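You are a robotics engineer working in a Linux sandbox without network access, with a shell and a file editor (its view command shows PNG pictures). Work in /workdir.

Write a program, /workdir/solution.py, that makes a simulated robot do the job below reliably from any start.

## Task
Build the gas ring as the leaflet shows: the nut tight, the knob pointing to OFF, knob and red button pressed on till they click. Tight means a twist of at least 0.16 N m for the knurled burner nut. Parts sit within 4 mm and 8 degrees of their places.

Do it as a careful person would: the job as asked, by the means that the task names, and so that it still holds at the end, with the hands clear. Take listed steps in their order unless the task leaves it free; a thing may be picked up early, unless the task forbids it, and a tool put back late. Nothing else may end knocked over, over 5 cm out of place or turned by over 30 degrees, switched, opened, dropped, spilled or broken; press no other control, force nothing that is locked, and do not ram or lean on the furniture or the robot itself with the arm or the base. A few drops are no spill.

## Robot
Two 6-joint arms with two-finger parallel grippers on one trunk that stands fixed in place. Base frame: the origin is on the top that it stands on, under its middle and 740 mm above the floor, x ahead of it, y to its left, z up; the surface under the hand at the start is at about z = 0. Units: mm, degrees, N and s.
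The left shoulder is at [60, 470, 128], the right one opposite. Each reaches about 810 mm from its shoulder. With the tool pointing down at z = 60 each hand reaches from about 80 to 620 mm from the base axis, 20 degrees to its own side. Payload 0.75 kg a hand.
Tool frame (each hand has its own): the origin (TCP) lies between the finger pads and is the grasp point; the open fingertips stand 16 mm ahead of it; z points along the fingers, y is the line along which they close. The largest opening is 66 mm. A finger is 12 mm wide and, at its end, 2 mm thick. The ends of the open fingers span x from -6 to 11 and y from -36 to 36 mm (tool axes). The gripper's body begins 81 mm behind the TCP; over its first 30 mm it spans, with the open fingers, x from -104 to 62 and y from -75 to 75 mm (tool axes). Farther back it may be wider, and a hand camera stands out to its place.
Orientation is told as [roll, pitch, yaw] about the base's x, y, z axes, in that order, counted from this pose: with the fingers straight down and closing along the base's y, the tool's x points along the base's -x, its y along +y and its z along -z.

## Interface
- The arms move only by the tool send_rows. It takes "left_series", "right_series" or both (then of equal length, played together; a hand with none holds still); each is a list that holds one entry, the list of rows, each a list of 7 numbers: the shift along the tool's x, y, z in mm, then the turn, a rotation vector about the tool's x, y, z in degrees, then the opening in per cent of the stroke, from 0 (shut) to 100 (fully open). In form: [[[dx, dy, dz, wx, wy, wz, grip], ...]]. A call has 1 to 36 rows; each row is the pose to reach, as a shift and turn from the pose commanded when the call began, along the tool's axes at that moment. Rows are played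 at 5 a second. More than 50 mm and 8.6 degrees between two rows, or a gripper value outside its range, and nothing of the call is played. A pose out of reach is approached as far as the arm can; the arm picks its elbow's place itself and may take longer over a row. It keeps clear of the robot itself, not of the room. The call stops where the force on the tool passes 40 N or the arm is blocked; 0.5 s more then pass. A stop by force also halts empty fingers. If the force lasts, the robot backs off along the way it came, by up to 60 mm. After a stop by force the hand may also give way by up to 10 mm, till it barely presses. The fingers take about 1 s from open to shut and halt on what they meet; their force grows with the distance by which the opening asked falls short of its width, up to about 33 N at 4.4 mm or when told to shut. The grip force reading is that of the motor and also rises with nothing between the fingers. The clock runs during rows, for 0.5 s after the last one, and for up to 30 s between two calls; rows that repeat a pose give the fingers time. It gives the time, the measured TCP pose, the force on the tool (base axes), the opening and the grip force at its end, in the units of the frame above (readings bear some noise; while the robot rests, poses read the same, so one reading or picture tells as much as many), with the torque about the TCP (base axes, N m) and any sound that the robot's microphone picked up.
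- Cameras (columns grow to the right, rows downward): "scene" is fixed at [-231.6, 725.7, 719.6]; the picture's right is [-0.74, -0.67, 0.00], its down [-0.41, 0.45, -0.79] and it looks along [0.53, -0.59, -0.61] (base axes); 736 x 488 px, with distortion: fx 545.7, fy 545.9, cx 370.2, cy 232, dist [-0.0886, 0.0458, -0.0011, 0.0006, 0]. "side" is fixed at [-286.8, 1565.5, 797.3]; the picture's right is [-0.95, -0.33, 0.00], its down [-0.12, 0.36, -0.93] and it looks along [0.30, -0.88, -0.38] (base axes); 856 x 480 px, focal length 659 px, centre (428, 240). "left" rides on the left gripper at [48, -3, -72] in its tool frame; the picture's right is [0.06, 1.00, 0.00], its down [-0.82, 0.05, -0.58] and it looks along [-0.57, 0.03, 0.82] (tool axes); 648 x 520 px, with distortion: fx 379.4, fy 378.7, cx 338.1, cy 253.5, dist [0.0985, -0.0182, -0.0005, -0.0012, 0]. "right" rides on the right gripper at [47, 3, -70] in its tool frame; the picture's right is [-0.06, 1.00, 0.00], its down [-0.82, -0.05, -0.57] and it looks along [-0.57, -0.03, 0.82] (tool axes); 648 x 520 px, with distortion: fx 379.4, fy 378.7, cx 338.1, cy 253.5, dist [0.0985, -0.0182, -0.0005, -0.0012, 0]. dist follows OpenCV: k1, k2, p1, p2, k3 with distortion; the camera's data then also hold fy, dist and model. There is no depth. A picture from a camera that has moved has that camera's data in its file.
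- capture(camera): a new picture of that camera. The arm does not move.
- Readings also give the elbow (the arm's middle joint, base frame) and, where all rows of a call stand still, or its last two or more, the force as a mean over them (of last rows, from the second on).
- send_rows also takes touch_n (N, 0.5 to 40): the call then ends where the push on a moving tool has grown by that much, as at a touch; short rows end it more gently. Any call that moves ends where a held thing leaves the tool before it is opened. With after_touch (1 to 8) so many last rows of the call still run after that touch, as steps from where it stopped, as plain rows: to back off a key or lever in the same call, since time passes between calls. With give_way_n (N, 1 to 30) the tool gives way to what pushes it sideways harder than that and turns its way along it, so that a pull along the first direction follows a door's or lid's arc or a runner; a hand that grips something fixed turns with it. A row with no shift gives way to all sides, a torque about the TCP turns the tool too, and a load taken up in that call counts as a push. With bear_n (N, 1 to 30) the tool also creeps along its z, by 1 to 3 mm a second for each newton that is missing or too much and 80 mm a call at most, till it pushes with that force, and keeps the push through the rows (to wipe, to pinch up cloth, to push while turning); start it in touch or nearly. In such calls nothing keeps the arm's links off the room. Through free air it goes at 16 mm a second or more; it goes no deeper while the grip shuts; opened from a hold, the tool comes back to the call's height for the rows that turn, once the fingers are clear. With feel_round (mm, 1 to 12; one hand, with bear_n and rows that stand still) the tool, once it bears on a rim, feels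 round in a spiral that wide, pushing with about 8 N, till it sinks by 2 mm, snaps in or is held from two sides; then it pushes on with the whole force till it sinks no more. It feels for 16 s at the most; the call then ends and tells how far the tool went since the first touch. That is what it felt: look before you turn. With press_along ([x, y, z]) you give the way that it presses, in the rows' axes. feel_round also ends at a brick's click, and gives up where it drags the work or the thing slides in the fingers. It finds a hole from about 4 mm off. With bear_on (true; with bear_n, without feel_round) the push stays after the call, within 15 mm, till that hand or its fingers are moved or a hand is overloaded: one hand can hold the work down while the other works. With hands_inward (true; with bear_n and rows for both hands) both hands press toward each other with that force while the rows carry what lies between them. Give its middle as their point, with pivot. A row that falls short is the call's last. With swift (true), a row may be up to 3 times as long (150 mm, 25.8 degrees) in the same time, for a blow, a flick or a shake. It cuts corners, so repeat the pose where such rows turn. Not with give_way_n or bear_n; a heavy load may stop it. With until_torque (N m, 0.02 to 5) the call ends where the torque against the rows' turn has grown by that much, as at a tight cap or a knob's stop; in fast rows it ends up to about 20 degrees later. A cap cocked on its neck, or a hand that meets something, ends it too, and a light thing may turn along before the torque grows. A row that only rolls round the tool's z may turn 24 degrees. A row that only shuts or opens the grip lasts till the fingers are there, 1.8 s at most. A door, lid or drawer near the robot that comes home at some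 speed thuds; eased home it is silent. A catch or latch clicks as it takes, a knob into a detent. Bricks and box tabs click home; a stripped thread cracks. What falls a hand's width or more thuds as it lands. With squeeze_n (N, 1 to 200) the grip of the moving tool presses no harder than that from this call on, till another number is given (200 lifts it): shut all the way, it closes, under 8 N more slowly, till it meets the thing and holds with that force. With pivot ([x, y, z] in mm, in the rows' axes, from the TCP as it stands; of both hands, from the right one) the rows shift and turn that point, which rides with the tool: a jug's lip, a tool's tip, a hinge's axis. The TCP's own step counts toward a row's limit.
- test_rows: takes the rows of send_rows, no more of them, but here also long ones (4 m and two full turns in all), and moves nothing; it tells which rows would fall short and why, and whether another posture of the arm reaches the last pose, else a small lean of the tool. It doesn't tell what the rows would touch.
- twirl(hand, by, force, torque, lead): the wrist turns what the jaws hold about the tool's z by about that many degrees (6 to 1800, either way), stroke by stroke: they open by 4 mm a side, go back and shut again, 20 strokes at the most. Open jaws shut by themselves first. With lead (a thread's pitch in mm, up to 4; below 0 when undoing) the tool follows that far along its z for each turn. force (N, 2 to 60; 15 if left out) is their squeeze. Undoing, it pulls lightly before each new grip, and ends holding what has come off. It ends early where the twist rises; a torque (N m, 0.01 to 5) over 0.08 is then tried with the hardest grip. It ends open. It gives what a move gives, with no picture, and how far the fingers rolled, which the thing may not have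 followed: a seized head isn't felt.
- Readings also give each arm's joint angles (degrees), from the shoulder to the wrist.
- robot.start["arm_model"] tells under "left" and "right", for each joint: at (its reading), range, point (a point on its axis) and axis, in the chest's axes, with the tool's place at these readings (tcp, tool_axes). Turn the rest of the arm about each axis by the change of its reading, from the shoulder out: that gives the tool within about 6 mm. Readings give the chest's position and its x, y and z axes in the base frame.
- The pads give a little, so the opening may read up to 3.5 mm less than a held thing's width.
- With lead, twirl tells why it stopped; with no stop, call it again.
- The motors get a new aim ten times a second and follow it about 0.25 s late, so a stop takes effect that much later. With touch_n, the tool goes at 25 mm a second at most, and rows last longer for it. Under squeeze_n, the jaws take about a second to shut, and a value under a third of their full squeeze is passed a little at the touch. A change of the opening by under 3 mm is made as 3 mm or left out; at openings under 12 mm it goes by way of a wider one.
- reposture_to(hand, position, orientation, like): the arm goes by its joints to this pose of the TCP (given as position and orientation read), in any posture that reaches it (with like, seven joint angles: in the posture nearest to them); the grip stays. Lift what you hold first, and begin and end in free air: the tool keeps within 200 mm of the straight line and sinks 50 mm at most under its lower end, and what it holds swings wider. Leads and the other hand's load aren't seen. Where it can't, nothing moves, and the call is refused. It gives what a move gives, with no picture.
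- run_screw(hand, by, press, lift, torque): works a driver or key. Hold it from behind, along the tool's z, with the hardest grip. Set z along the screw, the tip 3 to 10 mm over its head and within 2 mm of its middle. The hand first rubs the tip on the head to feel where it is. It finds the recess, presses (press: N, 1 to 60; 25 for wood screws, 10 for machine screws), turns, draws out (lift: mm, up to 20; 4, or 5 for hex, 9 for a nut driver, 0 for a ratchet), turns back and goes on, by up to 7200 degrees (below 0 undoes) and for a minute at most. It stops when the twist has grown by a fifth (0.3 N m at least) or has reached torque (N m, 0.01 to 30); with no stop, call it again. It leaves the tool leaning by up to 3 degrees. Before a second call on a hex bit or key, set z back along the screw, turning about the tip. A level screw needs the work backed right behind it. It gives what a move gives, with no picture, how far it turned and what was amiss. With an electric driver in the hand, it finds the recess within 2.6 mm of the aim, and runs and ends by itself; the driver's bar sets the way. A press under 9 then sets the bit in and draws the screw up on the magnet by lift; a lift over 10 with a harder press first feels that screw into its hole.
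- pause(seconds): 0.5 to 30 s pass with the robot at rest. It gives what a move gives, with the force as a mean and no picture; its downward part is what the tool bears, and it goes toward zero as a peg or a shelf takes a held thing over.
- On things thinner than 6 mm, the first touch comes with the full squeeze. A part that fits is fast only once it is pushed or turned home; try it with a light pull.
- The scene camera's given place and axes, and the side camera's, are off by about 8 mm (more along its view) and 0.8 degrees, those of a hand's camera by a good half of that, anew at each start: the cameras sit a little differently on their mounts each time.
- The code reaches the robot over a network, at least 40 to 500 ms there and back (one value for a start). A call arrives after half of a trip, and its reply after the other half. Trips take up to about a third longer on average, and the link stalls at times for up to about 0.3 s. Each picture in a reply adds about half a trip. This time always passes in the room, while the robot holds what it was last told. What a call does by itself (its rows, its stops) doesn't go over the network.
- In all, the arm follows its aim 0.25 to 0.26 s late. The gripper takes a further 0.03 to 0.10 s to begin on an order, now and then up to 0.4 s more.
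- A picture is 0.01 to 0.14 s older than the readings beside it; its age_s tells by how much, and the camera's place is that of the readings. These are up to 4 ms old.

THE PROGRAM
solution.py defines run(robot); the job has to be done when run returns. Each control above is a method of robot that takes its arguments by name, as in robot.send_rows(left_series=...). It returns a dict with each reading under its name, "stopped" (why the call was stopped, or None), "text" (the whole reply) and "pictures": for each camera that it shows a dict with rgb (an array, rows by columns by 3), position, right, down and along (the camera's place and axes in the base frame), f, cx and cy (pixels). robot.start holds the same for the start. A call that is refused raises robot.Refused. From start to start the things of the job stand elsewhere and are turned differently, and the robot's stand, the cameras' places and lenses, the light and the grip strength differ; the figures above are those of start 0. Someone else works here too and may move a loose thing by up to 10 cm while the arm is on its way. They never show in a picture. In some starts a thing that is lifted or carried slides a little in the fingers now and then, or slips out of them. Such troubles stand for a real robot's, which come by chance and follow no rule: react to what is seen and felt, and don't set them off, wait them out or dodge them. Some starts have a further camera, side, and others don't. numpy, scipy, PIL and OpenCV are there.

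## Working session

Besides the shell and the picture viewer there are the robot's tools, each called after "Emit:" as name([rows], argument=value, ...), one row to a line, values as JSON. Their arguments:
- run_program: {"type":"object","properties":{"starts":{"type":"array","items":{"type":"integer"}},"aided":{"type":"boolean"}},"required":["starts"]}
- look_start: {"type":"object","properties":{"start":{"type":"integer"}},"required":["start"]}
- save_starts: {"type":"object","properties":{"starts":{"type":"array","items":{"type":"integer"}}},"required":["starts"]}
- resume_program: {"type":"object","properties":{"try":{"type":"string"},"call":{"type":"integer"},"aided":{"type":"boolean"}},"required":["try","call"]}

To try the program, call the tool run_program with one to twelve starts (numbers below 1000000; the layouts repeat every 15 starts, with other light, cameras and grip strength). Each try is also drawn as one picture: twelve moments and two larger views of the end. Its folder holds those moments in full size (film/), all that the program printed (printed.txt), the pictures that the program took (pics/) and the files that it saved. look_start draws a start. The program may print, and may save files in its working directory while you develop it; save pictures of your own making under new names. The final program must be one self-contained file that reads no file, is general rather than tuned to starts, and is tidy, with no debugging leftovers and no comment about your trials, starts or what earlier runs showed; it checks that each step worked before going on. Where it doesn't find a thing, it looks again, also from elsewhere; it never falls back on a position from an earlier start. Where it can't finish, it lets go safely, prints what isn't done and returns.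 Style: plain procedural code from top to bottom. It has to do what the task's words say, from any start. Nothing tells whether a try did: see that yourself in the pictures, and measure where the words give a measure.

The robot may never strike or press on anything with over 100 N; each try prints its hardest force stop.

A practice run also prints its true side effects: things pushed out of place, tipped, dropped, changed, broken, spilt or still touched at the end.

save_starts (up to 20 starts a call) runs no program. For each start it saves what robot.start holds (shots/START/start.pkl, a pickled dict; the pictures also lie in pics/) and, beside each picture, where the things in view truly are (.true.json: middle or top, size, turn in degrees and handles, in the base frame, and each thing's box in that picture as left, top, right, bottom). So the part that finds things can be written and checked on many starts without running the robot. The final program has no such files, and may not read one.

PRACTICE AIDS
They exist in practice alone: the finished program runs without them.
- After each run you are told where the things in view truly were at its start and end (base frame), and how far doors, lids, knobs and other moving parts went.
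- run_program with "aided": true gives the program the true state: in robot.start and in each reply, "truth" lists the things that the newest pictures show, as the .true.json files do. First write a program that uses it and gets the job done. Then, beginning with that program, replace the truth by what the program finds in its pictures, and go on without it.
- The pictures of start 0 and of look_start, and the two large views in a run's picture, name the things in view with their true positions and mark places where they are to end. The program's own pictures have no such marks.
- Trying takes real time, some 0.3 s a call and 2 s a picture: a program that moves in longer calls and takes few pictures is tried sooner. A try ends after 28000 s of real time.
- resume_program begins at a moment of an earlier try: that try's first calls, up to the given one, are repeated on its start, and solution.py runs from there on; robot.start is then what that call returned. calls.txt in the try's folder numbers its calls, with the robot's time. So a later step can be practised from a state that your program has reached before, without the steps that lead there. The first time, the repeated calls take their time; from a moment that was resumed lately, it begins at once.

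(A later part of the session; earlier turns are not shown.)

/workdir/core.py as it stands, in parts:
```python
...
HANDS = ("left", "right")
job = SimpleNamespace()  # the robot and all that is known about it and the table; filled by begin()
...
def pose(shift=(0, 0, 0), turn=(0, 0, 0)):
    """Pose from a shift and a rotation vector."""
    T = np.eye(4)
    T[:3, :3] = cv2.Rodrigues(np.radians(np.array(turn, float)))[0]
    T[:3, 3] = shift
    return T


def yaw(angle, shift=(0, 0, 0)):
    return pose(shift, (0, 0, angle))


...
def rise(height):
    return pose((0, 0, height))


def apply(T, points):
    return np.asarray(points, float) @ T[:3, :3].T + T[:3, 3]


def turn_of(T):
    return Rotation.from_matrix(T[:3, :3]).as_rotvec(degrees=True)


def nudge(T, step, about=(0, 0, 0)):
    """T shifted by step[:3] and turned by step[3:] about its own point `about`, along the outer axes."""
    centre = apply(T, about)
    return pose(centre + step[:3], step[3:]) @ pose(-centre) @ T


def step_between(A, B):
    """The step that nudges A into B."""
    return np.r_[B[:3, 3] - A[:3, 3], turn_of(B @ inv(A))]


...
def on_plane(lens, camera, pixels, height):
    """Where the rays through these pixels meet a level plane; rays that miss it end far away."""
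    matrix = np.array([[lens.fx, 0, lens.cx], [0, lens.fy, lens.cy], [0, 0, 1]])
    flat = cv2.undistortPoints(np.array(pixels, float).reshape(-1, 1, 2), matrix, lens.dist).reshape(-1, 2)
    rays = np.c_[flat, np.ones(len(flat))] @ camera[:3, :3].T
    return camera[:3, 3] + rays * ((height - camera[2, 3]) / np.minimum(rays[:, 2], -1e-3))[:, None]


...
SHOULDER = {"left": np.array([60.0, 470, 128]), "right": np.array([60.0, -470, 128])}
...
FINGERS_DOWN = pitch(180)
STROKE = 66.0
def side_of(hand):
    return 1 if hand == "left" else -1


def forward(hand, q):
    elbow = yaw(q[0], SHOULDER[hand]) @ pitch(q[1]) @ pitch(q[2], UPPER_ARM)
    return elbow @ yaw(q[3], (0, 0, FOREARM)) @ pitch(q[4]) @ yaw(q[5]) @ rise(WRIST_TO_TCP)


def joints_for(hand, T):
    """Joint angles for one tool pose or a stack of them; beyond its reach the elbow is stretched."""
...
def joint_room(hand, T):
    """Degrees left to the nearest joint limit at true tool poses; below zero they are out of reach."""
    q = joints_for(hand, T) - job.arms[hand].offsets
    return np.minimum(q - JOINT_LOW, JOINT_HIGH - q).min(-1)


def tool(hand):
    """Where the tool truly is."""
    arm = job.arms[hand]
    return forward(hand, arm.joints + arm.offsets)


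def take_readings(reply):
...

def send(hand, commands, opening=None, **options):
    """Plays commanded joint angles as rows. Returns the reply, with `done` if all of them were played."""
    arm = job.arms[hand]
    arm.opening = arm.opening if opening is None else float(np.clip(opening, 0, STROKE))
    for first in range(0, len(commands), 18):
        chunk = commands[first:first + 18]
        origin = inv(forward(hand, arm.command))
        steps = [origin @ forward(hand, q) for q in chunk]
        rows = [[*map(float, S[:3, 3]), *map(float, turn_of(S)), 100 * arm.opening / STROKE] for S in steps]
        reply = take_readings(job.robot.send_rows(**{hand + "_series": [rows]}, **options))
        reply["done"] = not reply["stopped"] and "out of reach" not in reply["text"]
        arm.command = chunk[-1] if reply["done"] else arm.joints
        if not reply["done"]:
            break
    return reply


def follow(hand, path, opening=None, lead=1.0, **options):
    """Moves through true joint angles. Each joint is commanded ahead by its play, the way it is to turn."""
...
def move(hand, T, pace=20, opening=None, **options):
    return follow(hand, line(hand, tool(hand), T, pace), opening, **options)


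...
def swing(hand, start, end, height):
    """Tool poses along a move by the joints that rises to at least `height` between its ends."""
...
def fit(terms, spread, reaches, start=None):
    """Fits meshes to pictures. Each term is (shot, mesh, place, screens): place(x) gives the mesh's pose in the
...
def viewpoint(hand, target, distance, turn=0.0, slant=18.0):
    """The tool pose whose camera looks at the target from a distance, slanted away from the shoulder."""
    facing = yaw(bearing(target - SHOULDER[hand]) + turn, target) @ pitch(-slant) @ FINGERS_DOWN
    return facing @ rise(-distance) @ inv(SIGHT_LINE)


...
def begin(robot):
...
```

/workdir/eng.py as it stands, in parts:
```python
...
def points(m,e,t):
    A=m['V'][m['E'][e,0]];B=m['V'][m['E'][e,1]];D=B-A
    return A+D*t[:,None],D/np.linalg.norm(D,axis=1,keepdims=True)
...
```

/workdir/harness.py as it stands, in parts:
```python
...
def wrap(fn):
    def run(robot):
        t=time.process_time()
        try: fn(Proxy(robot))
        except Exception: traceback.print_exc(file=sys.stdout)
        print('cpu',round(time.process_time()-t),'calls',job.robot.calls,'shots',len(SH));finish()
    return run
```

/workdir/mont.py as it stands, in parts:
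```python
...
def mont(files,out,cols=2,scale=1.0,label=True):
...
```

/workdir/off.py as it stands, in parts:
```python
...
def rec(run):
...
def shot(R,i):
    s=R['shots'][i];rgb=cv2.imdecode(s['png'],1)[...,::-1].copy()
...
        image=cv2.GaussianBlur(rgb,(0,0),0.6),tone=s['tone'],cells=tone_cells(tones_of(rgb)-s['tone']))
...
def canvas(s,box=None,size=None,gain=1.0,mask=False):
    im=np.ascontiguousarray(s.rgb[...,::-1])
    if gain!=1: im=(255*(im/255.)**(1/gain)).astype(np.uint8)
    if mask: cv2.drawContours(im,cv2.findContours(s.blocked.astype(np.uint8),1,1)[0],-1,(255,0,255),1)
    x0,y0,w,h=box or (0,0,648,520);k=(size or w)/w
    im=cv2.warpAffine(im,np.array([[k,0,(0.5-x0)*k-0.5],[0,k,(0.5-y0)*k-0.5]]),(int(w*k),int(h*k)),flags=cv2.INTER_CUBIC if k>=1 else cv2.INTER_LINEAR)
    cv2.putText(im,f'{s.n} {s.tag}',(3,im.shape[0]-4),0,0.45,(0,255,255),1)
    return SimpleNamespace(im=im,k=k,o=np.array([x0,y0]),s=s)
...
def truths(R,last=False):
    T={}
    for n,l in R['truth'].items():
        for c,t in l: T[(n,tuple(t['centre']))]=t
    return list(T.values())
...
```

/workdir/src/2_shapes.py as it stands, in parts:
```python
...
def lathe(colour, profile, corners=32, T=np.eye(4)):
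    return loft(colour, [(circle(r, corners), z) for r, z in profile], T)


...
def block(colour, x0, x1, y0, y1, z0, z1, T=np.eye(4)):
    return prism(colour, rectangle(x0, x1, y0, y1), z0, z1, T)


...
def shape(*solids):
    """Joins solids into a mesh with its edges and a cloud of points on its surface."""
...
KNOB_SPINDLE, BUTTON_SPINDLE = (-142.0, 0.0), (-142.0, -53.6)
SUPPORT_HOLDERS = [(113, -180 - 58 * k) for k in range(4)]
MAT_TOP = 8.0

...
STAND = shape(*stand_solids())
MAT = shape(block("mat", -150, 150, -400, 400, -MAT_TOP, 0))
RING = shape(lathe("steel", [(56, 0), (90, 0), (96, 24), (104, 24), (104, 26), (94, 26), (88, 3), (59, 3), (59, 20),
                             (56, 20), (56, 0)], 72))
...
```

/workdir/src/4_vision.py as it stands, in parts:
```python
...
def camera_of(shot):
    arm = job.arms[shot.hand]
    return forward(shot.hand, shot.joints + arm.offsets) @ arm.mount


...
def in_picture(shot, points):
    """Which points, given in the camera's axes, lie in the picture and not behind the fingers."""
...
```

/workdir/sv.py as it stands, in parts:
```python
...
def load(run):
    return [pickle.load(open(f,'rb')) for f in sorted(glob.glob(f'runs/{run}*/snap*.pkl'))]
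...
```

```bash
cd /workdir; cat src/7_parts.py src/9_run.py; cat harness.py off.py t13.py build.py solution.py
```

```text
# ---------------------------------------------------------------- finding the parts

UPRIGHT, INVERTED, LYING = np.eye(4), pitch(180), pitch(90)
ON_ITS_SIDES = [pose(turn=(90, 0, 0)), pose(turn=(-90, 0, 0))]


def kind_of_part(name, mesh, colours, count, radii, symmetry, rests):
    """radii: the part's ring seen from above; symmetry: the turn after which it looks the same, 0 for any."""
    return SimpleNamespace(**locals())


DRIP_RING = kind_of_part("drip ring", RING, ["steel"], 1, (58, 104), 0, [UPRIGHT, INVERTED])
BURNER_CROSS = kind_of_part("cross", CROSS, ["rust"], 1, (0, 40), 90, [UPRIGHT, INVERTED])
BURNER_NUT = kind_of_part("nut", NUT, ["brass"], 1, (0, 14), 0, [UPRIGHT, INVERTED, LYING])
BURNER_HEAD = kind_of_part("head", HEAD, ["grey", "black"], 4, (0, 16), 0, [UPRIGHT, INVERTED, LYING])
PAN_SUPPORT = kind_of_part("support", SUPPORT, ["black"], 4, (0, 11), 360, [UPRIGHT] + ON_ITS_SIDES)
GAS_KNOB = kind_of_part("knob", KNOB, ["white"], 1, (0, 16), 360, [UPRIGHT, INVERTED] + ON_ITS_SIDES)
RED_BUTTON = kind_of_part("button", BUTTON, ["red"], 1, (0, 10), 0, [UPRIGHT, INVERTED, LYING])
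KINDS = [DRIP_RING, BURNER_CROSS, PAN_SUPPORT, BURNER_NUT, RED_BUTTON, GAS_KNOB, BURNER_HEAD]


def off_the_mat(points):
    """How far points lie outside the mat along its x and its y; below zero is inside."""
    return np.abs(apply(inv(job.mat), points)[..., :2]) - MAT.vertices[:, :2].max(0)


def set_down(mesh, turned, place):
    """The mesh, turned so, resting on the mat or the table with its centre over the place."""
    T = pose(np.r_[place[:2], 0] - apply(turned, mesh.centre)) @ turned
    points = apply(T, mesh.cloud)
    return rise(np.max(np.where(off_the_mat(points).max(1) < 0, MAT_TOP, 0) - points[:, 2])) @ T


def resting_ways(kind, place):
    """The ways in which a part may lie at a place, as (rest, lean, turn) with the turn being the whole one."""
    leans = [np.eye(4)]
    outside = off_the_mat(np.r_[place[:2], 0])
    for axis in (0, 1):
        if abs(outside[axis]) < kind.radii[1] + 8 and outside[1 - axis] < 10:
            outward = job.mat[:3, axis] * np.sign((np.r_[place[:2], 0] - job.mat[:3, 3]) @ job.mat[:3, axis])
            steepest = np.degrees(np.arctan2(MAT_TOP, 0.8 * kind.radii[1]))
            leans += [pose(turn=np.cross((0, 0, 1), outward) * steepest * share) for share in (0.55, 1)]
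    for number, rest in enumerate(kind.rests):
        period = kind.symmetry if abs(rest[2, 2]) > 0.9 else 360
        for lean in leans if number == 0 else leans[:1]:
            yield [lean @ yaw(angle) @ rest for angle in np.arange(0, max(period, 1), 12)]


def screens_for(shot, but):
    """The things of known pose that may hide a part in a shot."""
    to_camera = inv(camera_of(shot))
    return [(STAND, to_camera @ job.stand)] + [(part.kind.mesh, to_camera @ part.pose) for part in job.parts
                                               if part.placed and part is not but]


def fit_part(kind, shots, T, spread, reaches=(10, 8, 5, 4, 3, 2.5), but=None):
    """Fits a part near T to the shots. Returns its pose, the share of its edges that agree, and the colour votes."""
    mesh = kind.mesh
    terms = [(shot, mesh, lambda x, M=inv(camera_of(shot)): M @ nudge(T, x, mesh.centre), screens_for(shot, but))
             for shot in shots]
    x, agreement = fit(terms, spread, reaches)
    T = nudge(T, x, mesh.centre)
    votes, area = np.mean([match_colours(shot, mesh, T, 0)[1:] for shot in shots], axis=0)
    share = agreement[:, 0] @ agreement[:, 1] / (agreement[:, 1].sum() + 5)
    return SimpleNamespace(pose=T, agreement=share, votes=votes, fill=votes / area)


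def measure(kind, shots, place, span=25, but=None):
    """The best pose of a part of this kind near a place, among all the ways it may lie, or None."""
    found = []
    for number, turns in enumerate(resting_ways(kind, place)):
        tries = [slide_to_colours(shots, kind.mesh, set_down(kind.mesh, turned, place), span, 8) for turned in turns]
        for T, votes in sorted(tries, key=lambda t: -t[1])[:3]:
            if votes > 0.7 * max([best.votes for best in found], default=0):
                found.append(fit_part(kind, shots, T, [5, 5, 4, 4, 4, 8], but=but))
                found[-1].bias = 0.05 * (number == 0)
    most = max([1.0] + [each.votes for each in found])
    best = max(found, key=lambda each: each.votes / most + each.agreement + each.bias, default=None)
    return best if best and best.agreement > 0.4 and best.fill > 0.15 else None


def best_shots(shots, point, count=3):
    """The nearest shots that show a point and its surroundings."""
    around = np.array([point + 14 * heading(angle) for angle in range(0, 360, 90)])
    seeing = [shot for shot in shots if in_picture(shot, apply(inv(camera_of(shot)), around)).all()]
    return sorted(seeing, key=lambda shot: norm(camera_of(shot)[:3, 3] - point))[:count]


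def likely_places(kind, shots, height):
    """Places where the shots show something of the kind's colour and size at that height, best first."""
    colour = np.nan_to_num(np.fmax.reduce([top_view(shots, name, height) for name in kind.colours]))
    inner, outer = kind.radii
    distance = 3 * norm(np.indices((81, 81)) - 40, axis=0)
    on, around = (distance >= inner) & (distance <= outer), (distance > outer + 3) & (distance < outer + 14)
    response = cv2.filter2D(np.float32(colour), -1, np.float32(on / on.sum() - 0.8 * around / around.sum()))
    peaks = (response == cv2.dilate(response, np.ones((9, 9), np.uint8))) & (response > 0.08) & job.table
    return [np.r_[place, height] for place in GRID[peaks][np.argsort(-response[peaks])]]


def taken(point, margin=6):
    """Whether a point lies on the stand or on a part whose pose is known."""
    clouds = [apply(job.stand, STAND.cloud)] + [apply(part.pose, part.kind.mesh.cloud) for part in job.parts]
    return norm(np.concatenate(clouds) - point, axis=1).min() < margin


def take_stock(shots, kinds=KINDS):
    """Adds the parts that the shots show to those that are known."""
    for kind in kinds:
        height = MAT_TOP / 2 + 0.8 * kind.mesh.vertices[:, 2].max()
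        for place in likely_places(kind, shots, height)[:25]:
            if sum(part.kind is kind for part in job.parts) == kind.count:
                break
            seeing = best_shots(shots, place)
            found = measure(kind, seeing, place, 45 if kind is PAN_SUPPORT else 15) if seeing and not taken(place, 14) else None
            if found and not any(norm(apply(found.pose, kind.mesh.centre) - apply(part.pose, part.kind.mesh.centre)) < 18 for part in job.parts):
                job.parts.append(SimpleNamespace(kind=kind, pose=found.pose, held=False, placed=False, found=found))


def map_table(shots):
    """Marks the free table top and enters the leaflet, the wall and the mat's holders as obstacles."""
    ground = np.nan_to_num(top_view(shots, "wood", 0)) + np.nan_to_num(top_view(shots, "mat", MAT_TOP))
    top = np.concatenate([patch for patch in patches(ground > 0.5) if len(patch) > 1000])
    near, far = np.percentile(top[:, 0], [0.2, 99.8])
    job.table = (GRID[..., 0] > near) & (GRID[..., 0] < far)
    for x, y, radius in [(0, 0, 55)] + [(x, y, 108) for x, y, _ in SHOULDER.values()]:
        job.table &= norm(GRID - (x, y), axis=2) > radius
    job.scenery = [shape(block("other", far, far + 1, -700, 700, 0, 400)).cloud[::40]]
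    behind = job.table & (off_the_mat(np.dstack([GRID, ground]))[..., 0] > 0) & (GRID[..., 0] > job.mat[0, 3])
    paper = patches(behind & (np.fmax(top_view(shots, "white", 0), top_view(shots, "steel", 0)) > 0.5) & (ground < 0.3))
    if paper and len(paper[0]) > 1500:
        foot = np.percentile(paper[0][:, 0], 0.5)
        sides = np.percentile(paper[0][paper[0][:, 0] < foot + 25, 1], [0, 100])
        job.scenery.append(shape(block("other", 0, 1, *sides, 0, 330, pitch(35, (foot, 0, 0)))).cloud[::8])
        job.table &= ~((GRID[..., 0] > foot) & (np.abs(GRID[..., 1] - sides.mean()) < np.ptp(sides) / 2 + 10))
        job.leaflet = (foot, sides, near, far)
# ---------------------------------------------------------------- the job

def begin(robot):
    vars(job).clear()
    job.robot, job.stand, job.mat = robot, None, None
    job.parts, job.scenery = [], []
    job.arms = {hand: SimpleNamespace(offsets=np.zeros(6), play=FRICTION_PLAY, opening=STROKE, mount=None, tones=[], load=None)
                for hand in HANDS}
    take_readings(robot.start)
    for hand, arm in job.arms.items():
        arm.command = arm.joints
        look(hand)
"dev only: records what the program sees"
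import pickle,time,sys,numpy as np,cv2,traceback
import core
from core import job
np.set_printoptions(precision=2,suppress=True,linewidth=200)
class Proxy:
    def __init__(s,robot):
        s.r=robot;s.start=robot.start;s.Refused=robot.Refused;s.calls=0;s.truth={};s.log=[];s.note(robot.start)
    def note(s,r):
        t=r.get('truth')
        if t:
            for th in (t if isinstance(t,list) else t.get('things',[])): s.truth.setdefault(th['name'],[]).append((s.calls,th))
    def __getattr__(s,n):
        def f(**kw):
            r=getattr(s.r,n)(**kw);s.calls+=1;s.note(r)
            if n!='capture':
                known=('clock','left_','right_','chest','left joints','right joints')
                ex=[l for l in r['text'].split('\n') if l.strip() and not l.startswith(known)]
                if ex and n!='test_rows': print(f'   [{s.calls} {n}]',' | '.join(ex)[:400])
                s.log.append((s.calls,n,kw,{k:v for k,v in r.items() if k!='pictures'}))
            else: s.last_capture=r
            return r
        return f
_look=core.look;SH=[]
def look(hand):
    shot=_look(hand);shot.n=len(SH);shot.call=job.robot.calls;r=job.robot.last_capture
    SH.append(dict(hand=hand,lens=shot.lens,joints=shot.joints,width=shot.width,call=shot.call,tag=getattr(job,'tag',''),truth=r.get('truth'),
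        tone=np.median(job.arms[hand].tones or [(0.08,0.16,4.7)],axis=0),offsets=job.arms[hand].offsets,mount=job.arms[hand].mount,
        png=cv2.imencode('.png',r['pictures'][hand]['rgb'][...,::-1])[1]))
    return shot
core.look=look
def state(): return {k:v for k,v in vars(job).items() if k not in('robot','debug','shots')}
def finish():
    pickle.dump(dict(shots=SH,state=state(),log=job.robot.log,truth=job.robot.truth),open('rec.pkl','wb'))
def wrap(fn):
    def run(robot):
        t=time.process_time()
        try: fn(Proxy(robot))
        except Exception: traceback.print_exc(file=sys.stdout)
        print('cpu',round(time.process_time()-t),'calls',job.robot.calls,'shots',len(SH));finish()
    return run
"dev only: offline access to recorded runs"
import pickle,glob,sys,cv2,numpy as np
import core
from core import *
from mont import mont
np.set_printoptions(precision=2,suppress=True,linewidth=220)
def rec(run):
    R=pickle.load(open(sorted(glob.glob(f'/workdir/runs/{run}{"" if "start" in run else "*"}/rec.pkl'))[-1],'rb'));vars(job).clear();vars(job).update(R['state']);return R
def shot(R,i):
    s=R['shots'][i];rgb=cv2.imdecode(s['png'],1)[...,::-1].copy()
    o=SimpleNamespace(hand=s['hand'],lens=s['lens'],joints=s['joints'],width=s['width'],rgb=rgb,n=i,tag=s['tag'],truth=s['truth'],call=s['call'],
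        image=cv2.GaussianBlur(rgb,(0,0),0.6),tone=s['tone'],cells=tone_cells(tones_of(rgb)-s['tone']))
    o.cells[o.image.min(2)>225]=-1;o.blocked=finger_mask(o);return o
def canvas(s,box=None,size=None,gain=1.0,mask=False):
    im=np.ascontiguousarray(s.rgb[...,::-1])
    if gain!=1: im=(255*(im/255.)**(1/gain)).astype(np.uint8)
    if mask: cv2.drawContours(im,cv2.findContours(s.blocked.astype(np.uint8),1,1)[0],-1,(255,0,255),1)
    x0,y0,w,h=box or (0,0,648,520);k=(size or w)/w
    im=cv2.warpAffine(im,np.array([[k,0,(0.5-x0)*k-0.5],[0,k,(0.5-y0)*k-0.5]]),(int(w*k),int(h*k)),flags=cv2.INTER_CUBIC if k>=1 else cv2.INTER_LINEAR)
    cv2.putText(im,f'{s.n} {s.tag}',(3,im.shape[0]-4),0,0.45,(0,255,255),1)
    return SimpleNamespace(im=im,k=k,o=np.array([x0,y0]),s=s)
def around(s,mesh,M,pad=1.25):
    u=np.clip(project(s.lens,apply(M,mesh.vertices)),0,(648,520));c=(u.max(0)+u.min(0))/2;w=max((u.max(0)-u.min(0)).max()*pad,30);return (*(c-w/2),w,w)
def draw(c,mesh,M,col=(0,255,255),screens=(),every=1):
    e=visible_edges(c.s,mesh,M,screens)
    for x,y in ((e.pixels-c.o+0.5)*c.k-0.5)[::every]: cv2.circle(c.im,(int(x*16),int(y*16)),7,col,-1,cv2.LINE_AA,4)
    return c

def save(run,R): R['state']=dict(vars(job));pickle.dump(R,open(glob.glob(f'/workdir/runs/{run}/rec.pkl')[0],'wb'))
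def truths(R,last=False):
    T={}
    for n,l in R['truth'].items():
        for c,t in l: T[(n,tuple(t['centre']))]=t
    return list(T.values())
def calvec():
    x=[]
    for a in job.arms.values(): d=inv(a.given_mount)@a.mount;x+=[*a.offsets,*d[:3,3],*turn_of(d)]
    for T in(job.stand,job.mat): x+=[*T[:2,3],bearing(T[:3,0])]
    return np.array(x)
RUNS=[f'009_start{k}' for k in(1,5,7,8,10,14,18,29,42)]
RUNS.remove('009_start7')
def world(p): return apply(job.mat@pose((-307,-20,-8)),p)
def target(R,s):
    "truth of the thing that a tagged close view aimed at"
    C=inv(camera_of(s));c=[t for t in s.truth if t['name'].endswith(s.tag)]
    return min(c,key=lambda t:norm(project(s.lens,apply(C,world(t['centre'])))-(335,135))) if c else None
from off import *
import time
def report(R,parts):
    out=[];th=[t for t in truths(R) if t['name'].split()[-1] in [k.name.split()[-1] for k in KINDS]];used=set()
    for p in parts:
        c=apply(p.pose,p.kind.mesh.centre);o=[(norm(world(t['centre'])-c),j) for j,t in enumerate(th) if t['name'].endswith(p.kind.name)];d,j=min(o);t=th[j];tl=angle_between(p.pose[:3,2],(0,0,1))
        dy=(bearing(p.pose[:3,0])-t['yaw']+45)%90-45 if p.kind.symmetry else 0
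        if d<15: used.add(j)
        if d>5 or abs(tl-t['tilt'])>7 or abs(dy)>5 or p.found.agreement<0.5 or p.found.fill<0.35: out.append(f"{p.kind.name}{c.round()} d{d:.0f} tilt{tl:.0f}/{t['tilt']} dy{dy:.0f} a{p.found.agreement:.2f} f{p.found.fill:.2f}")
    return out,[(t['name'],t['centre']) for j,t in enumerate(th) if j not in used]
if __name__=='__main__':
  for run in RUNS:
    R=rec(run);S=[shot(R,i) for i in range(2,28)];job.parts=[];t=time.time();job.leaflet=0;map_table(S);take_stock(S)
    print(run,round(time.time()-t),np.hstack(job.leaflet).round() if job.leaflet else None,[t['centre'] for t in truths(R) if 'leaf' in t['name']],*report(R,job.parts))
import glob
open('/workdir/core.py','w').write('\n\n'.join(open(f).read() for f in sorted(glob.glob('/workdir/src/*.py'))))
import sys,os; sys.path.insert(0,'/workdir')
from harness import *
from core import *
import re
def main(robot):
    print({k:v for k,v in os.environ.items() if 'THREADS' in k},cv2.getNumThreads())
    begin(robot);rng=np.random.default_rng(1);h='left';out=[]
    follow(h,joints_for(h,swing(h,tool(h),yaw(-45,(290,240,200))@FINGERS_DOWN,200)))
    O=inv(forward(h,job.arms[h].command))
    for k in range(500):
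        b=rng.uniform(-120,20) if k<400 else None;z=rng.uniform(12,130) if k%2 else rng.uniform(12,40)
        Rm=pose(turn=heading(rng.uniform(0,360))*rng.uniform(0,45)*(k%4>0))@yaw(rng.uniform(-150,150))@FINGERS_DOWN
        if b is not None: P=[yaw(b,SHOULDER[h]*(1,1,0)+heading(b)*r+(0,0,z))@Rm for r in np.arange(290,50,-7)]
        else: b=rng.uniform(0,110);P=[yaw(-80,heading(b)*r+(0,0,z))@Rm for r in np.arange(290,50,-7)]
        if joint_room(h,P[0])<0: continue
        rows=[[*map(float,(O@T)[:3,3]),*map(float,turn_of(O@T)),100] for T in P]
        t=robot.test_rows(left_series=[rows])['text'];out.append((P,t))
        if k<3: print(t[:600])
    pickle.dump(out,open('probe.pkl','wb'))
run=wrap(main)
```

View /workdir/start0/pics/000_scene.png

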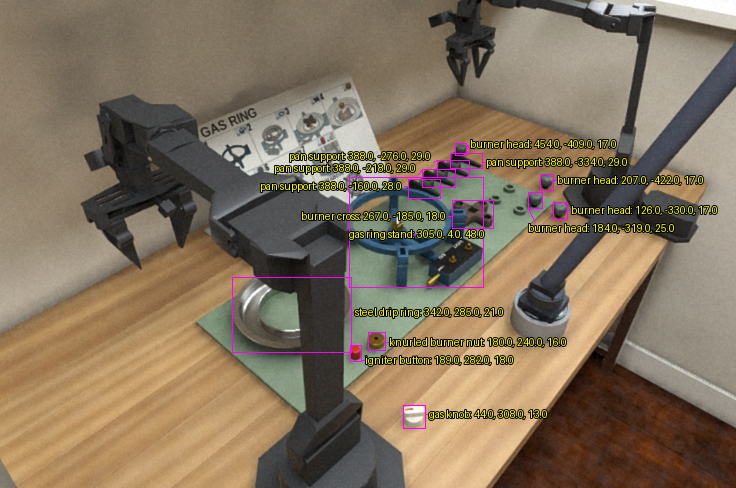

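```bash
cd /workdir; export OMP_NUM_THREADS=1; cat mont.py; python - <<'E'
import json,glob
for k in range(15):
    f=glob.glob(f'shots/{k}/pics/*scene*.true.json')
    if not f: print(k,'none');continue
    T={}
    for g in glob.glob(f'shots/{k}/pics/*.true.json'):
        j=json.load(open(g)); j=j if isinstance(j,list) else j['things']
        for t in j: T[(t['name'],tuple(t['centre']))]=t
    s=''
    for (n,c),t in sorted(T.items()):
        n=n.split()[-1]
        if n in('board','leaflet','support'): continue
        s+=f" {n}{[int(v) for v in c[:2]]}".replace(', ',',')+(f"y{t['yaw']:.0f}" if n in('stand',) else '')+(f"T{t['tilt']}" if t.get('tilt',0)>4 else '')
    print(k,s)
E
python - <<'E'
from off import *
R=rec('009_start1');print([(i,s['tag']) for i,s in enumerate(R['shots']) if s['tag']])
E
```

```text
import sys,cv2,numpy as np
def mont(files,out,cols=2,scale=1.0,label=True):
    ims=[]
    for f in files:
        im=cv2.imread(f) if isinstance(f,str) else f
        if scale!=1: im=cv2.resize(im,None,fx=scale,fy=scale,interpolation=cv2.INTER_AREA if scale<1 else cv2.INTER_CUBIC)
        im=im.copy()
        if label and isinstance(f,str): cv2.putText(im,'/'.join(f.split('/')[-3:]).replace('/pics','')[-34:],(4,14),0,0.45,(0,255,255),1)
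        ims.append(im)
    h=max(i.shape[0] for i in ims);w=max(i.shape[1] for i in ims)
    rows=(len(ims)+cols-1)//cols
    M=np.zeros((rows*h,cols*w,3),np.uint8)
    for k,i in enumerate(ims): M[k//cols*h:k//cols*h+i.shape[0],k%cols*w:k%cols*w+i.shape[1]]=i
    cv2.imwrite(out,M)
if __name__=='__main__':
    mont(sys.argv[4:],sys.argv[1],int(sys.argv[2]),float(sys.argv[3]))
0  cross[267,-185] head[126,-330] head[184,-319] head[207,-422] head[454,-409] knob[44,308] stand[305,4]y-91 button[189,282] nut[180,240] ring[342,285]
1  cross[232,-175] head[158,-303] head[231,-401] head[308,-341] head[515,-264]T180 knob[274,459] stand[318,31]y-87 button[215,239] nut[159,226] ring[342,285]
2  cross[177,-168] head[147,-286] head[191,-400] head[262,-275] head[446,-403] knob[81,304] stand[302,20]y-90 button[189,282] nut[172,189] ring[342,285]
3  cross[243,-192] head[111,-298] head[196,-422] head[242,-300] head[295,-416] knob[47,295] stand[302,20]y-90 button[146,171] nut[228,198] ring[309,362]
4  cross[232,-175] head[115,-328] head[164,-270] head[288,-424] head[298,-290] knob[11,305] stand[302,20]y-90 button[165,170] nut[163,280] ring[341,375]
5  cross[348,-425]T5 head[115,-323] head[134,-157]T90 head[236,-190] head[238,-262] knob[206,458] stand[302,20]y-90 button[299,151] nut[197,268] ring[342,285]
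6  cross[232,-175] head[91,-258] head[181,-432]T90 head[286,-280] head[319,-401] knob[174,326] stand[302,20]y-90 button[97,147] nut[151,249]T36 ring[342,285]
7  cross[161,-174] head[147,-280] head[163,-333] head[327,-436]T180 head[468,-319] knob[-4,312] stand[304,41]y-96 button[136,249]T90 nut[179,203] ring[342,285]
8  cross[161,-197] head[126,-313] head[203,-360] head[285,-212] head[291,-379] knob[147,295]T22 stand[302,20]y-90 button[197,266] nut[148,237]T35 ring[342,285]
9  cross[232,-175] head[93,-345] head[147,-245] head[244,-259] head[458,-399] knob[185,389] stand[302,20]y-90 button[189,282] nut[184,179] ring[342,285]
10  cross[149,-166]T8 head[177,-372] head[228,-369] head[303,-418] head[456,-422] knob[190,450] stand[290,46]y-95 button[216,263] nut[189,210] ring[342,285]
11  cross[272,-194] head[110,-307] head[176,-155] head[243,-368] head[372,-419] knob[91,302] stand[302,20]y-90 button[185,151] nut[172,201] ring[342,285]
12  cross[259,-188] head[108,-285] head[198,-399] head[355,-413] head[410,-373] knob[196,379] stand[294,55]y-91 button[166,291] nut[239,226] ring[343,377]
13  cross[191,-177] head[146,-292] head[228,-401] head[297,-185] head[459,-405] knob[188,397] stand[253,36]y-93 button[191,263] nut[187,219] ring[342,285]
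14  cross[269,-174] head[106,-318] head[198,-298] head[347,-438]T180 head[464,-401] knob[56,304] stand[302,20]y-90 button[205,292] nut[201,237] ring[342,285]
[(28, 'head'), (29, 'head'), (30, 'head'), (31, 'head'), (32, 'cross'), (33, 'cross'), (34, 'head'), (35, 'head'), (36, 'support'), (37, 'support'), (38, 'support'), (39, 'support'), (40, 'head'), (41, 'head'), (42, 'nut'), (43, 'nut'), (44, 'button'), (45, 'button'), (46, 'knob'), (47, 'knob'), (48, 'ring'), (49, 'ring')]
```

```bash
cd /workdir; export OMP_NUM_THREADS=1; python - <<'E'
from off import *
R=rec('009_start1')
S=[shot(R,i) for i in (28,30,32,36)]
mont([canvas(s).im for s in S],'v/a.png',2)
for s in S: print(s.n,(inv(job.mat)@camera_of(s))[:3,3])
E
```

```text
28 [-185.19 -367.52  179.43]
30 [-133.72 -437.22  168.48]
32 [-113.19 -243.93  188.26]
36 [  32.24 -217.74  189.36]
```

View /workdir/v/a.png

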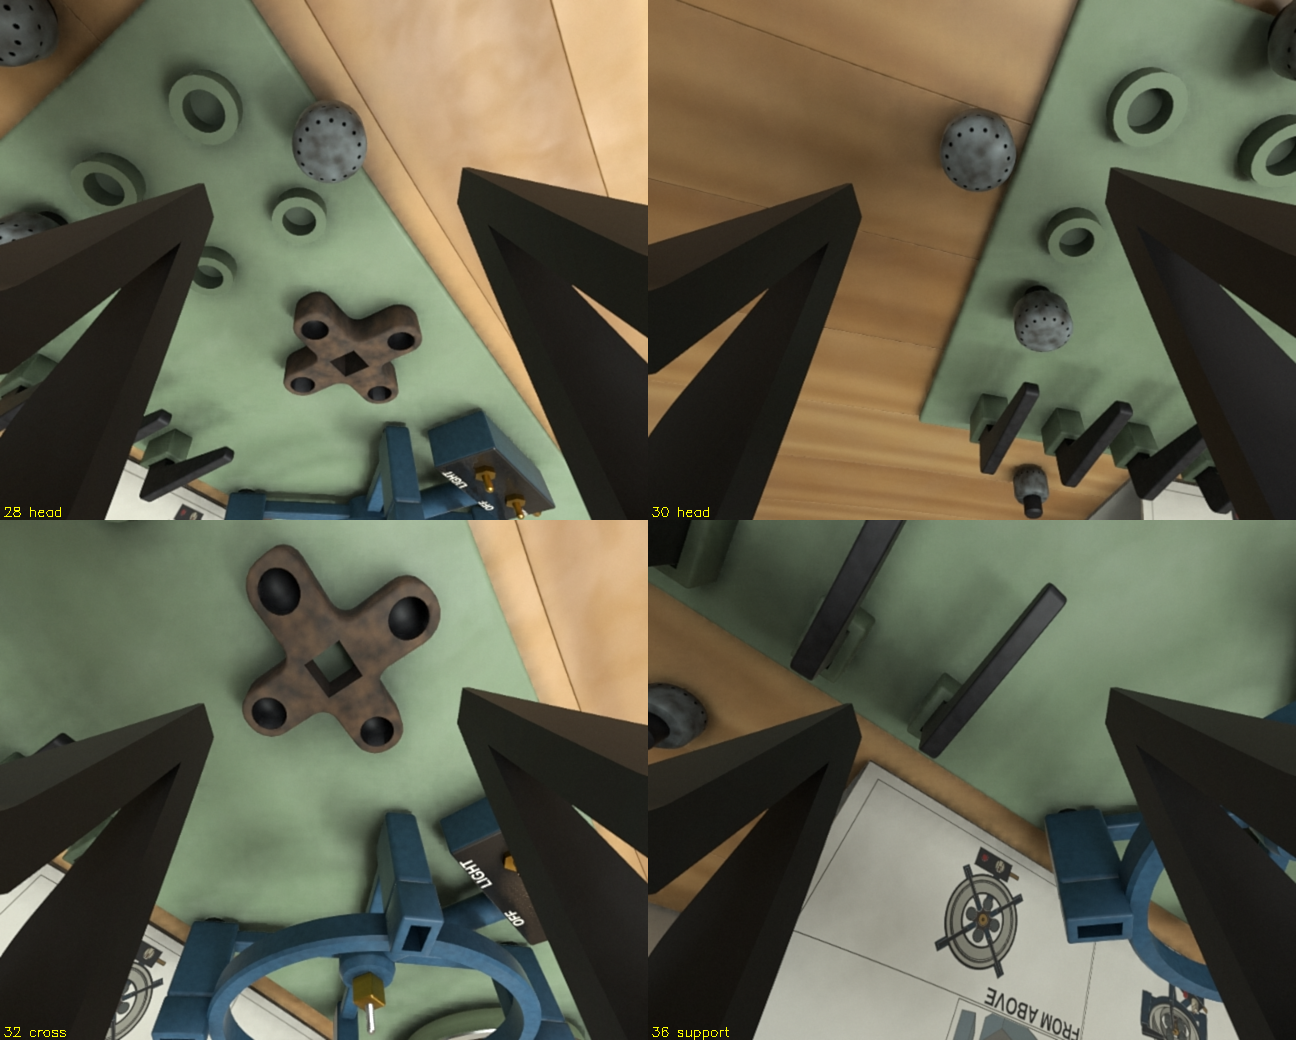

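```bash
cd /workdir; export OMP_NUM_THREADS=1; python - <<'E'
from off import *
R=rec('009_start1')
S=[shot(R,i) for i in (28,29,30,31,34,35)]
s=S[0]
for px in [(205,107),(108,180),(299,213),(212,268)]:
    p=on_plane(s.lens,camera_of(s),px,15)[0];best=None
    for h in (5,6,7,8,10):
      for ro,ri in ((14,8.5),(15,9),(14.5,8.5),(13,8)):
        m=shape(lathe('other',[(ro,0),(ro,h),(ri,h),(ri,0)]))
        T=pose((p[0],p[1],8))
        x,a=fit([(t,m,lambda x,M=inv(camera_of(t)):M@nudge(T,x),()) for t in S if in_picture(t,apply(inv(camera_of(t)),[p])).all()],[5,5,.3,.1,.1,.1],(5,5,4,3))
        sc=a[:,0]@a[:,1]/a[:,1].sum()
        if best is None or sc>best[0]: best=(round(sc,2),h,ro,ri,(inv(job.mat)@nudge(T,x))[:3,3])
    print(best)
S=[shot(R,i) for i in (36,37,38,39,30,34,35)]
for y in (-180,-238,-296,-354):
    best=None
    for h in (18,20,22):
      for a_,b_ in ((15,9),(16,10),(17,11),(14,9),(15.5,9.5)):
        m=shape(block('other',-a_,a_,-b_,b_,0,h));T=job.mat@pose((113,y,0))
        x,a=fit([(t,m,lambda x,M=inv(camera_of(t)):M@nudge(T,x),()) for t in S if in_picture(t,apply(inv(camera_of(t)),[T[:3,3]])).all()],[5,5,.3,.1,.1,.1],(5,5,4,3))
        sc=a[:,0]@a[:,1]/a[:,1].sum()
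        if best is None or sc>best[0]: best=(round(sc,2),h,a_,b_,(inv(job.mat)@nudge(T,x))[:3,3])
    print(best)
print([ (t['name'],t['centre'],t.get('size')) for t in truths(R) if 'supp' in t['name'] or 'board' in t['name']])
print(truths(R)[0])
E
```

```text
(np.float64(0.54), 10, 14, 8.5, array([-111.35, -359.76,    0.56]))
(np.float64(0.64), 10, 14, 8.5, array([ -46.94, -359.97,    0.43]))
(np.float64(0.54), 10, 14, 8.5, array([-111.32, -294.61,    0.18]))
(np.float64(0.61), 10, 14, 8.5, array([ -47.37, -295.56,    0.97]))
(np.float64(0.42), 20, 15, 9, array([ 113.51, -181.05,   -0.05]))
(np.float64(0.55), 18, 15.5, 9.5, array([ 113.74, -237.56,    0.24]))
(np.float64(0.65), 20, 15.5, 9.5, array([ 113.35, -296.11,   -0.08]))
(np.float64(0.65), 18, 16, 10, array([ 113.71, -354.03,    0.78]))
[('pan support', [388.0, -160.0, 28.0], [86.0, 9.0, 44.0]), ('pan support', [388.0, -218.0, 29.0], [86.0, 9.0, 44.0]), ('pan support', [388.0, -276.0, 29.0], [86.0, 9.0, 44.0]), ('pan support', [388.0, -334.0, 29.0], [86.0, 9.0, 44.0]), ('green parts board', [307.0, 20.0, 14.0], [800.0, 300.0, 28.0])]
{'name': 'gas ring stand', 'centre': [318.0, 31.0, 48.0], 'size': [216.0, 271.0, 80.0], 'yaw': -87.0, 'tilt': 0, 'foot_top_z': [8.0, 88.0]}
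```

```bash
cd /workdir; python - <<'E'
import re
def sub(f,a,b,n=1):
    s=open(f).read();assert a in s,(f,a);open(f,'w').write(s.replace(a,b,n))
sub('src/2_shapes.py','SUPPORT_HOLDERS = [(113, -180 - 58 * k) for k in range(4)]\n','SUPPORT_HOLDERS = [(113.5, -180 - 58 * k, 0) for k in range(4)]\nHEAD_CUPS = list(itertools.product((-111.3, -47.2), (-360, -295), [0]))\n')
sub('src/2_shapes.py','RING = shape(','''MAT_FITTINGS = shape(*[block("mat", -15.5, 15.5, -9.5, 9.5, 0, 20, pose(place)) for place in SUPPORT_HOLDERS],
                     *[lathe("mat", [(14, 0), (14, 11), (8.5, 11), (8.5, 0)], 16, pose(place)) for place in HEAD_CUPS])
RING = shape(''')
E
cat > src/5_room.py <<'E'
# ---------------------------------------------------------------- keeping clear

class Unfinished(Exception):
    """The job cannot go on."""


def column(x, y, radius, height):
    return lathe("other", [(radius, 0), (radius, height), (0, height)], 16, pose((x, y, 0)))


ROBOT = shape(column(0, 0, 48, 55), column(0, 0, 25, 400), *[column(x, y, radius, height) for x, y, _ in SHOULDER.values()
                                                             for radius, height in [(100, 25), (62, 150)]])
MAT_BORDER = MAT.cloud[(np.abs(MAT.cloud[:, :2]) > (145, 395)).any(1) & (MAT.cloud[:, 2] > -1)]
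HAND_CORNERS = np.array([*itertools.product((-104, 66), (-75, 75), (-81, -200)), (70, 0, -58)], float)


def off_the_mat(points):
    """How far points lie outside the mat along its x and its y; below zero is inside."""
    return np.abs(apply(inv(job.mat), points)[..., :2]) - MAT.vertices[:, :2].max(0)


def above_ground(points):
    """How high points are over the mat or the table."""
    return points[..., 2] - (MAT_TOP if job.mat is None else np.where(off_the_mat(points).max(-1) < 0, MAT_TOP, 0))


def obstacles(but=None):
    """Points on everything that stands on the table, but for one part."""
    clouds = [ROBOT.cloud[::5], *job.scenery]
    clouds += [apply(job.stand, STAND.cloud)] if job.stand is not None else []
    clouds += [apply(part.pose, part.kind.mesh.cloud) for part in job.parts if part is not but and not part.held]
    return np.concatenate(clouds)


def clearance(T, opening, cloud):
    """About how far the hand at pose T stays from the cloud's points and from the table, up to 40 mm."""
    x, y, z = inv(T)[:3, :3] @ (cloud - T[:3, 3]).T
    near = (z < 56) & (z > -240) & (np.abs(x + 17) < 127) & (np.abs(y) < 115)
    x, y, z, half = x[near], np.abs(y[near]), z[near], opening / 2
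    back = np.clip((16 - z) / 50, 0, 1)
    finger = np.maximum.reduce([z - 16, -36 - z, 0.93 * (-1.4 - 18 * back - x), x - 8.6 - 9.5 * back,
                                half + 5 * back - y, 0.9 * (y - half - 2 - 24 * back)])
    base = np.maximum.reduce([z + 34, -81 - z, -21 - x, x - 36, y - half - 42])
    camera = np.maximum.reduce([z + 58, -110 - z, 30 - x, x - 70, y - 25])
    body = np.maximum.reduce([z + 81, -200 - z, -104 - x, x - 62, y - 75])
    tips = [(a, b, 16) for a in (-1.4, 8.6) for b in (-half - 2, half + 2)]
    lowest = above_ground(apply(T, np.r_[HAND_CORNERS, tips])).min()
    return min(np.minimum.reduce([finger, base, camera, body]).min(initial=40), lowest)


def accepted(hand, poses):
    """Whether the robot finds that the hand can go through these poses without meeting the robot's own body."""
    arm = job.arms[hand]
    picked = np.array(poses)[np.unique(np.linspace(0, len(poses) - 1, 36).astype(int))]
    rows = rows_for(hand, joints_for(hand, picked) - arm.offsets)
    return "would fall short" not in job.robot.test_rows(**{hand + "_series": [rows]})["text"]


def way_to(hand, T):
    """Tool poses along the lowest way to T that keeps the hand and its load clear of everything, or None."""
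    arm, start, cloud = job.arms[hand], tool(hand), obstacles()
    tree = cKDTree(cloud) if arm.load else None

    def room(P):
        gap = clearance(P, arm.opening, cloud)
        if arm.load:
            carried = apply(P @ arm.grasp, arm.load.kind.mesh.cloud[::4])
            gap = min(gap, tree.query(carried, distance_upper_bound=40)[0].min(), above_ground(carried).min())
        return gap

    needed = min(15, room(start) - 2, room(T) - 2)
    lowest = min(start[2, 3], T[2, 3])
    for height in np.arange(lowest, max(lowest + 1, 300), 20):
        poses = swing(hand, start, T, height)
        if joint_room(hand, poses).min() > -4 and all(room(P) >= needed for P in poses) and accepted(hand, poses):
            return poses
    return None


def home(hand):
    return yaw(-15 * side_of(hand), (300, side_of(hand) * 480, 240)) @ FINGERS_DOWN


def go(hand, T):
    """Takes the hand to T, by way of a high pose on its own side if there is no straight way."""
    for stop in (None, home(hand)):
        if stop is not None and (poses := way_to(hand, stop)) is not None:
            follow(hand, joints_for(hand, poses))
        if (poses := way_to(hand, T)) is not None:
            return follow(hand, joints_for(hand, poses))["done"]
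    return False


def travel(hand, T):
    """Like go, after the other hand has made room."""
    other = HANDS[1 - HANDS.index(hand)]
    if norm(tool(other)[:3, 3] - home(other)[:3, 3]) > 40 and not go(other, home(other)):
        raise Unfinished(f"the {other} hand cannot make room")
    return go(hand, T)
E
python - <<'E'
def sub(f,a,b,n=1):
    s=open(f).read();assert a in s,(f,a);open(f,'w').write(s.replace(a,b,n))
sub('/workdir/src/3_arms.py','''def send(hand, commands''','''def rows_for(hand, commands):
    arm = job.arms[hand]
    origin = inv(forward(hand, arm.command))
    steps = [origin @ forward(hand, q) for q in commands]
    return [[*map(float, S[:3, 3]), *map(float, turn_of(S)), 100 * arm.opening / STROKE] for S in steps]


def send(hand, commands''')
sub('/workdir/src/3_arms.py','''        origin = inv(forward(hand, arm.command))
        steps = [origin @ forward(hand, q) for q in chunk]
        rows = [[*map(float, S[:3, 3]), *map(float, turn_of(S)), 100 * arm.opening / STROKE] for S in steps]
        reply = take_readings(job.robot.send_rows(**{hand + "_series": [rows]}, **options))''','''        reply = take_readings(job.robot.send_rows(**{hand + "_series": [rows_for(hand, chunk)]}, **options))''')
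sub('/workdir/src/7_parts.py','''def off_the_mat(points):
    """How far points lie outside the mat along its x and its y; below zero is inside."""
    return np.abs(apply(inv(job.mat), points)[..., :2]) - MAT.vertices[:, :2].max(0)


''','')
sub('/workdir/src/7_parts.py','''    points = apply(T, mesh.cloud)
    return rise(np.max(np.where(off_the_mat(points).max(1) < 0, MAT_TOP, 0) - points[:, 2])) @ T''','''    return rise(-above_ground(apply(T, mesh.cloud)).min()) @ T''')
sub('/workdir/src/7_parts.py','''.cloud[::40]]''','''.cloud[::40],
                   apply(job.mat, np.r_[MAT_FITTINGS.cloud, MAT_BORDER])]''')
sub('/workdir/src/7_parts.py','''        job.leaflet = (foot, sides, near, far)\n''','')
E
python build.py
cat > solution.py <<'E'
import sys,os; sys.path.insert(0,'/workdir')
from harness import *
from core import *
def main(robot):
    begin(robot);rng=np.random.default_rng(1)
    for h,P in (('right',(330,-20,150)),('left',(200,60,130))):
        T=viewpoint(h,np.array(P,float),100,20)
        print('travel',travel(h,T),step_between(T,tool(h)))
        for k in range(8):
            G=nudge(T,np.r_[rng.normal(0,2,3),rng.normal(0,1,3)]) if k%2 else T
            e=[]
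            for it in range(4):
                move(h,G,10,lead=0.85);e.append(step_between(G,tool(h)))
                if norm(e[-1][:3])<0.25: break
            print(h,k,' | '.join(str(v[:3]) for v in e),e[-1][3:],'lag',job.arms[h].command-job.arms[h].joints)
            if k%2:
                e=[]
                for d in (-10,-12,-14,-20,-30,0):
                    move(h,rise(d)@G,4);e.append(step_between(rise(d)@G,tool(h)))
                print('   down',' | '.join(str(v[:3]) for v in e),job.arms[h].force)
    r=robot.send_rows(left_series=[[[0,0,0,0,0,0,50]]]);print(r['text']);print({k:v for k,v in r.items() if k!='text'})
run=wrap(main)
E
```

```text
(no output)
```

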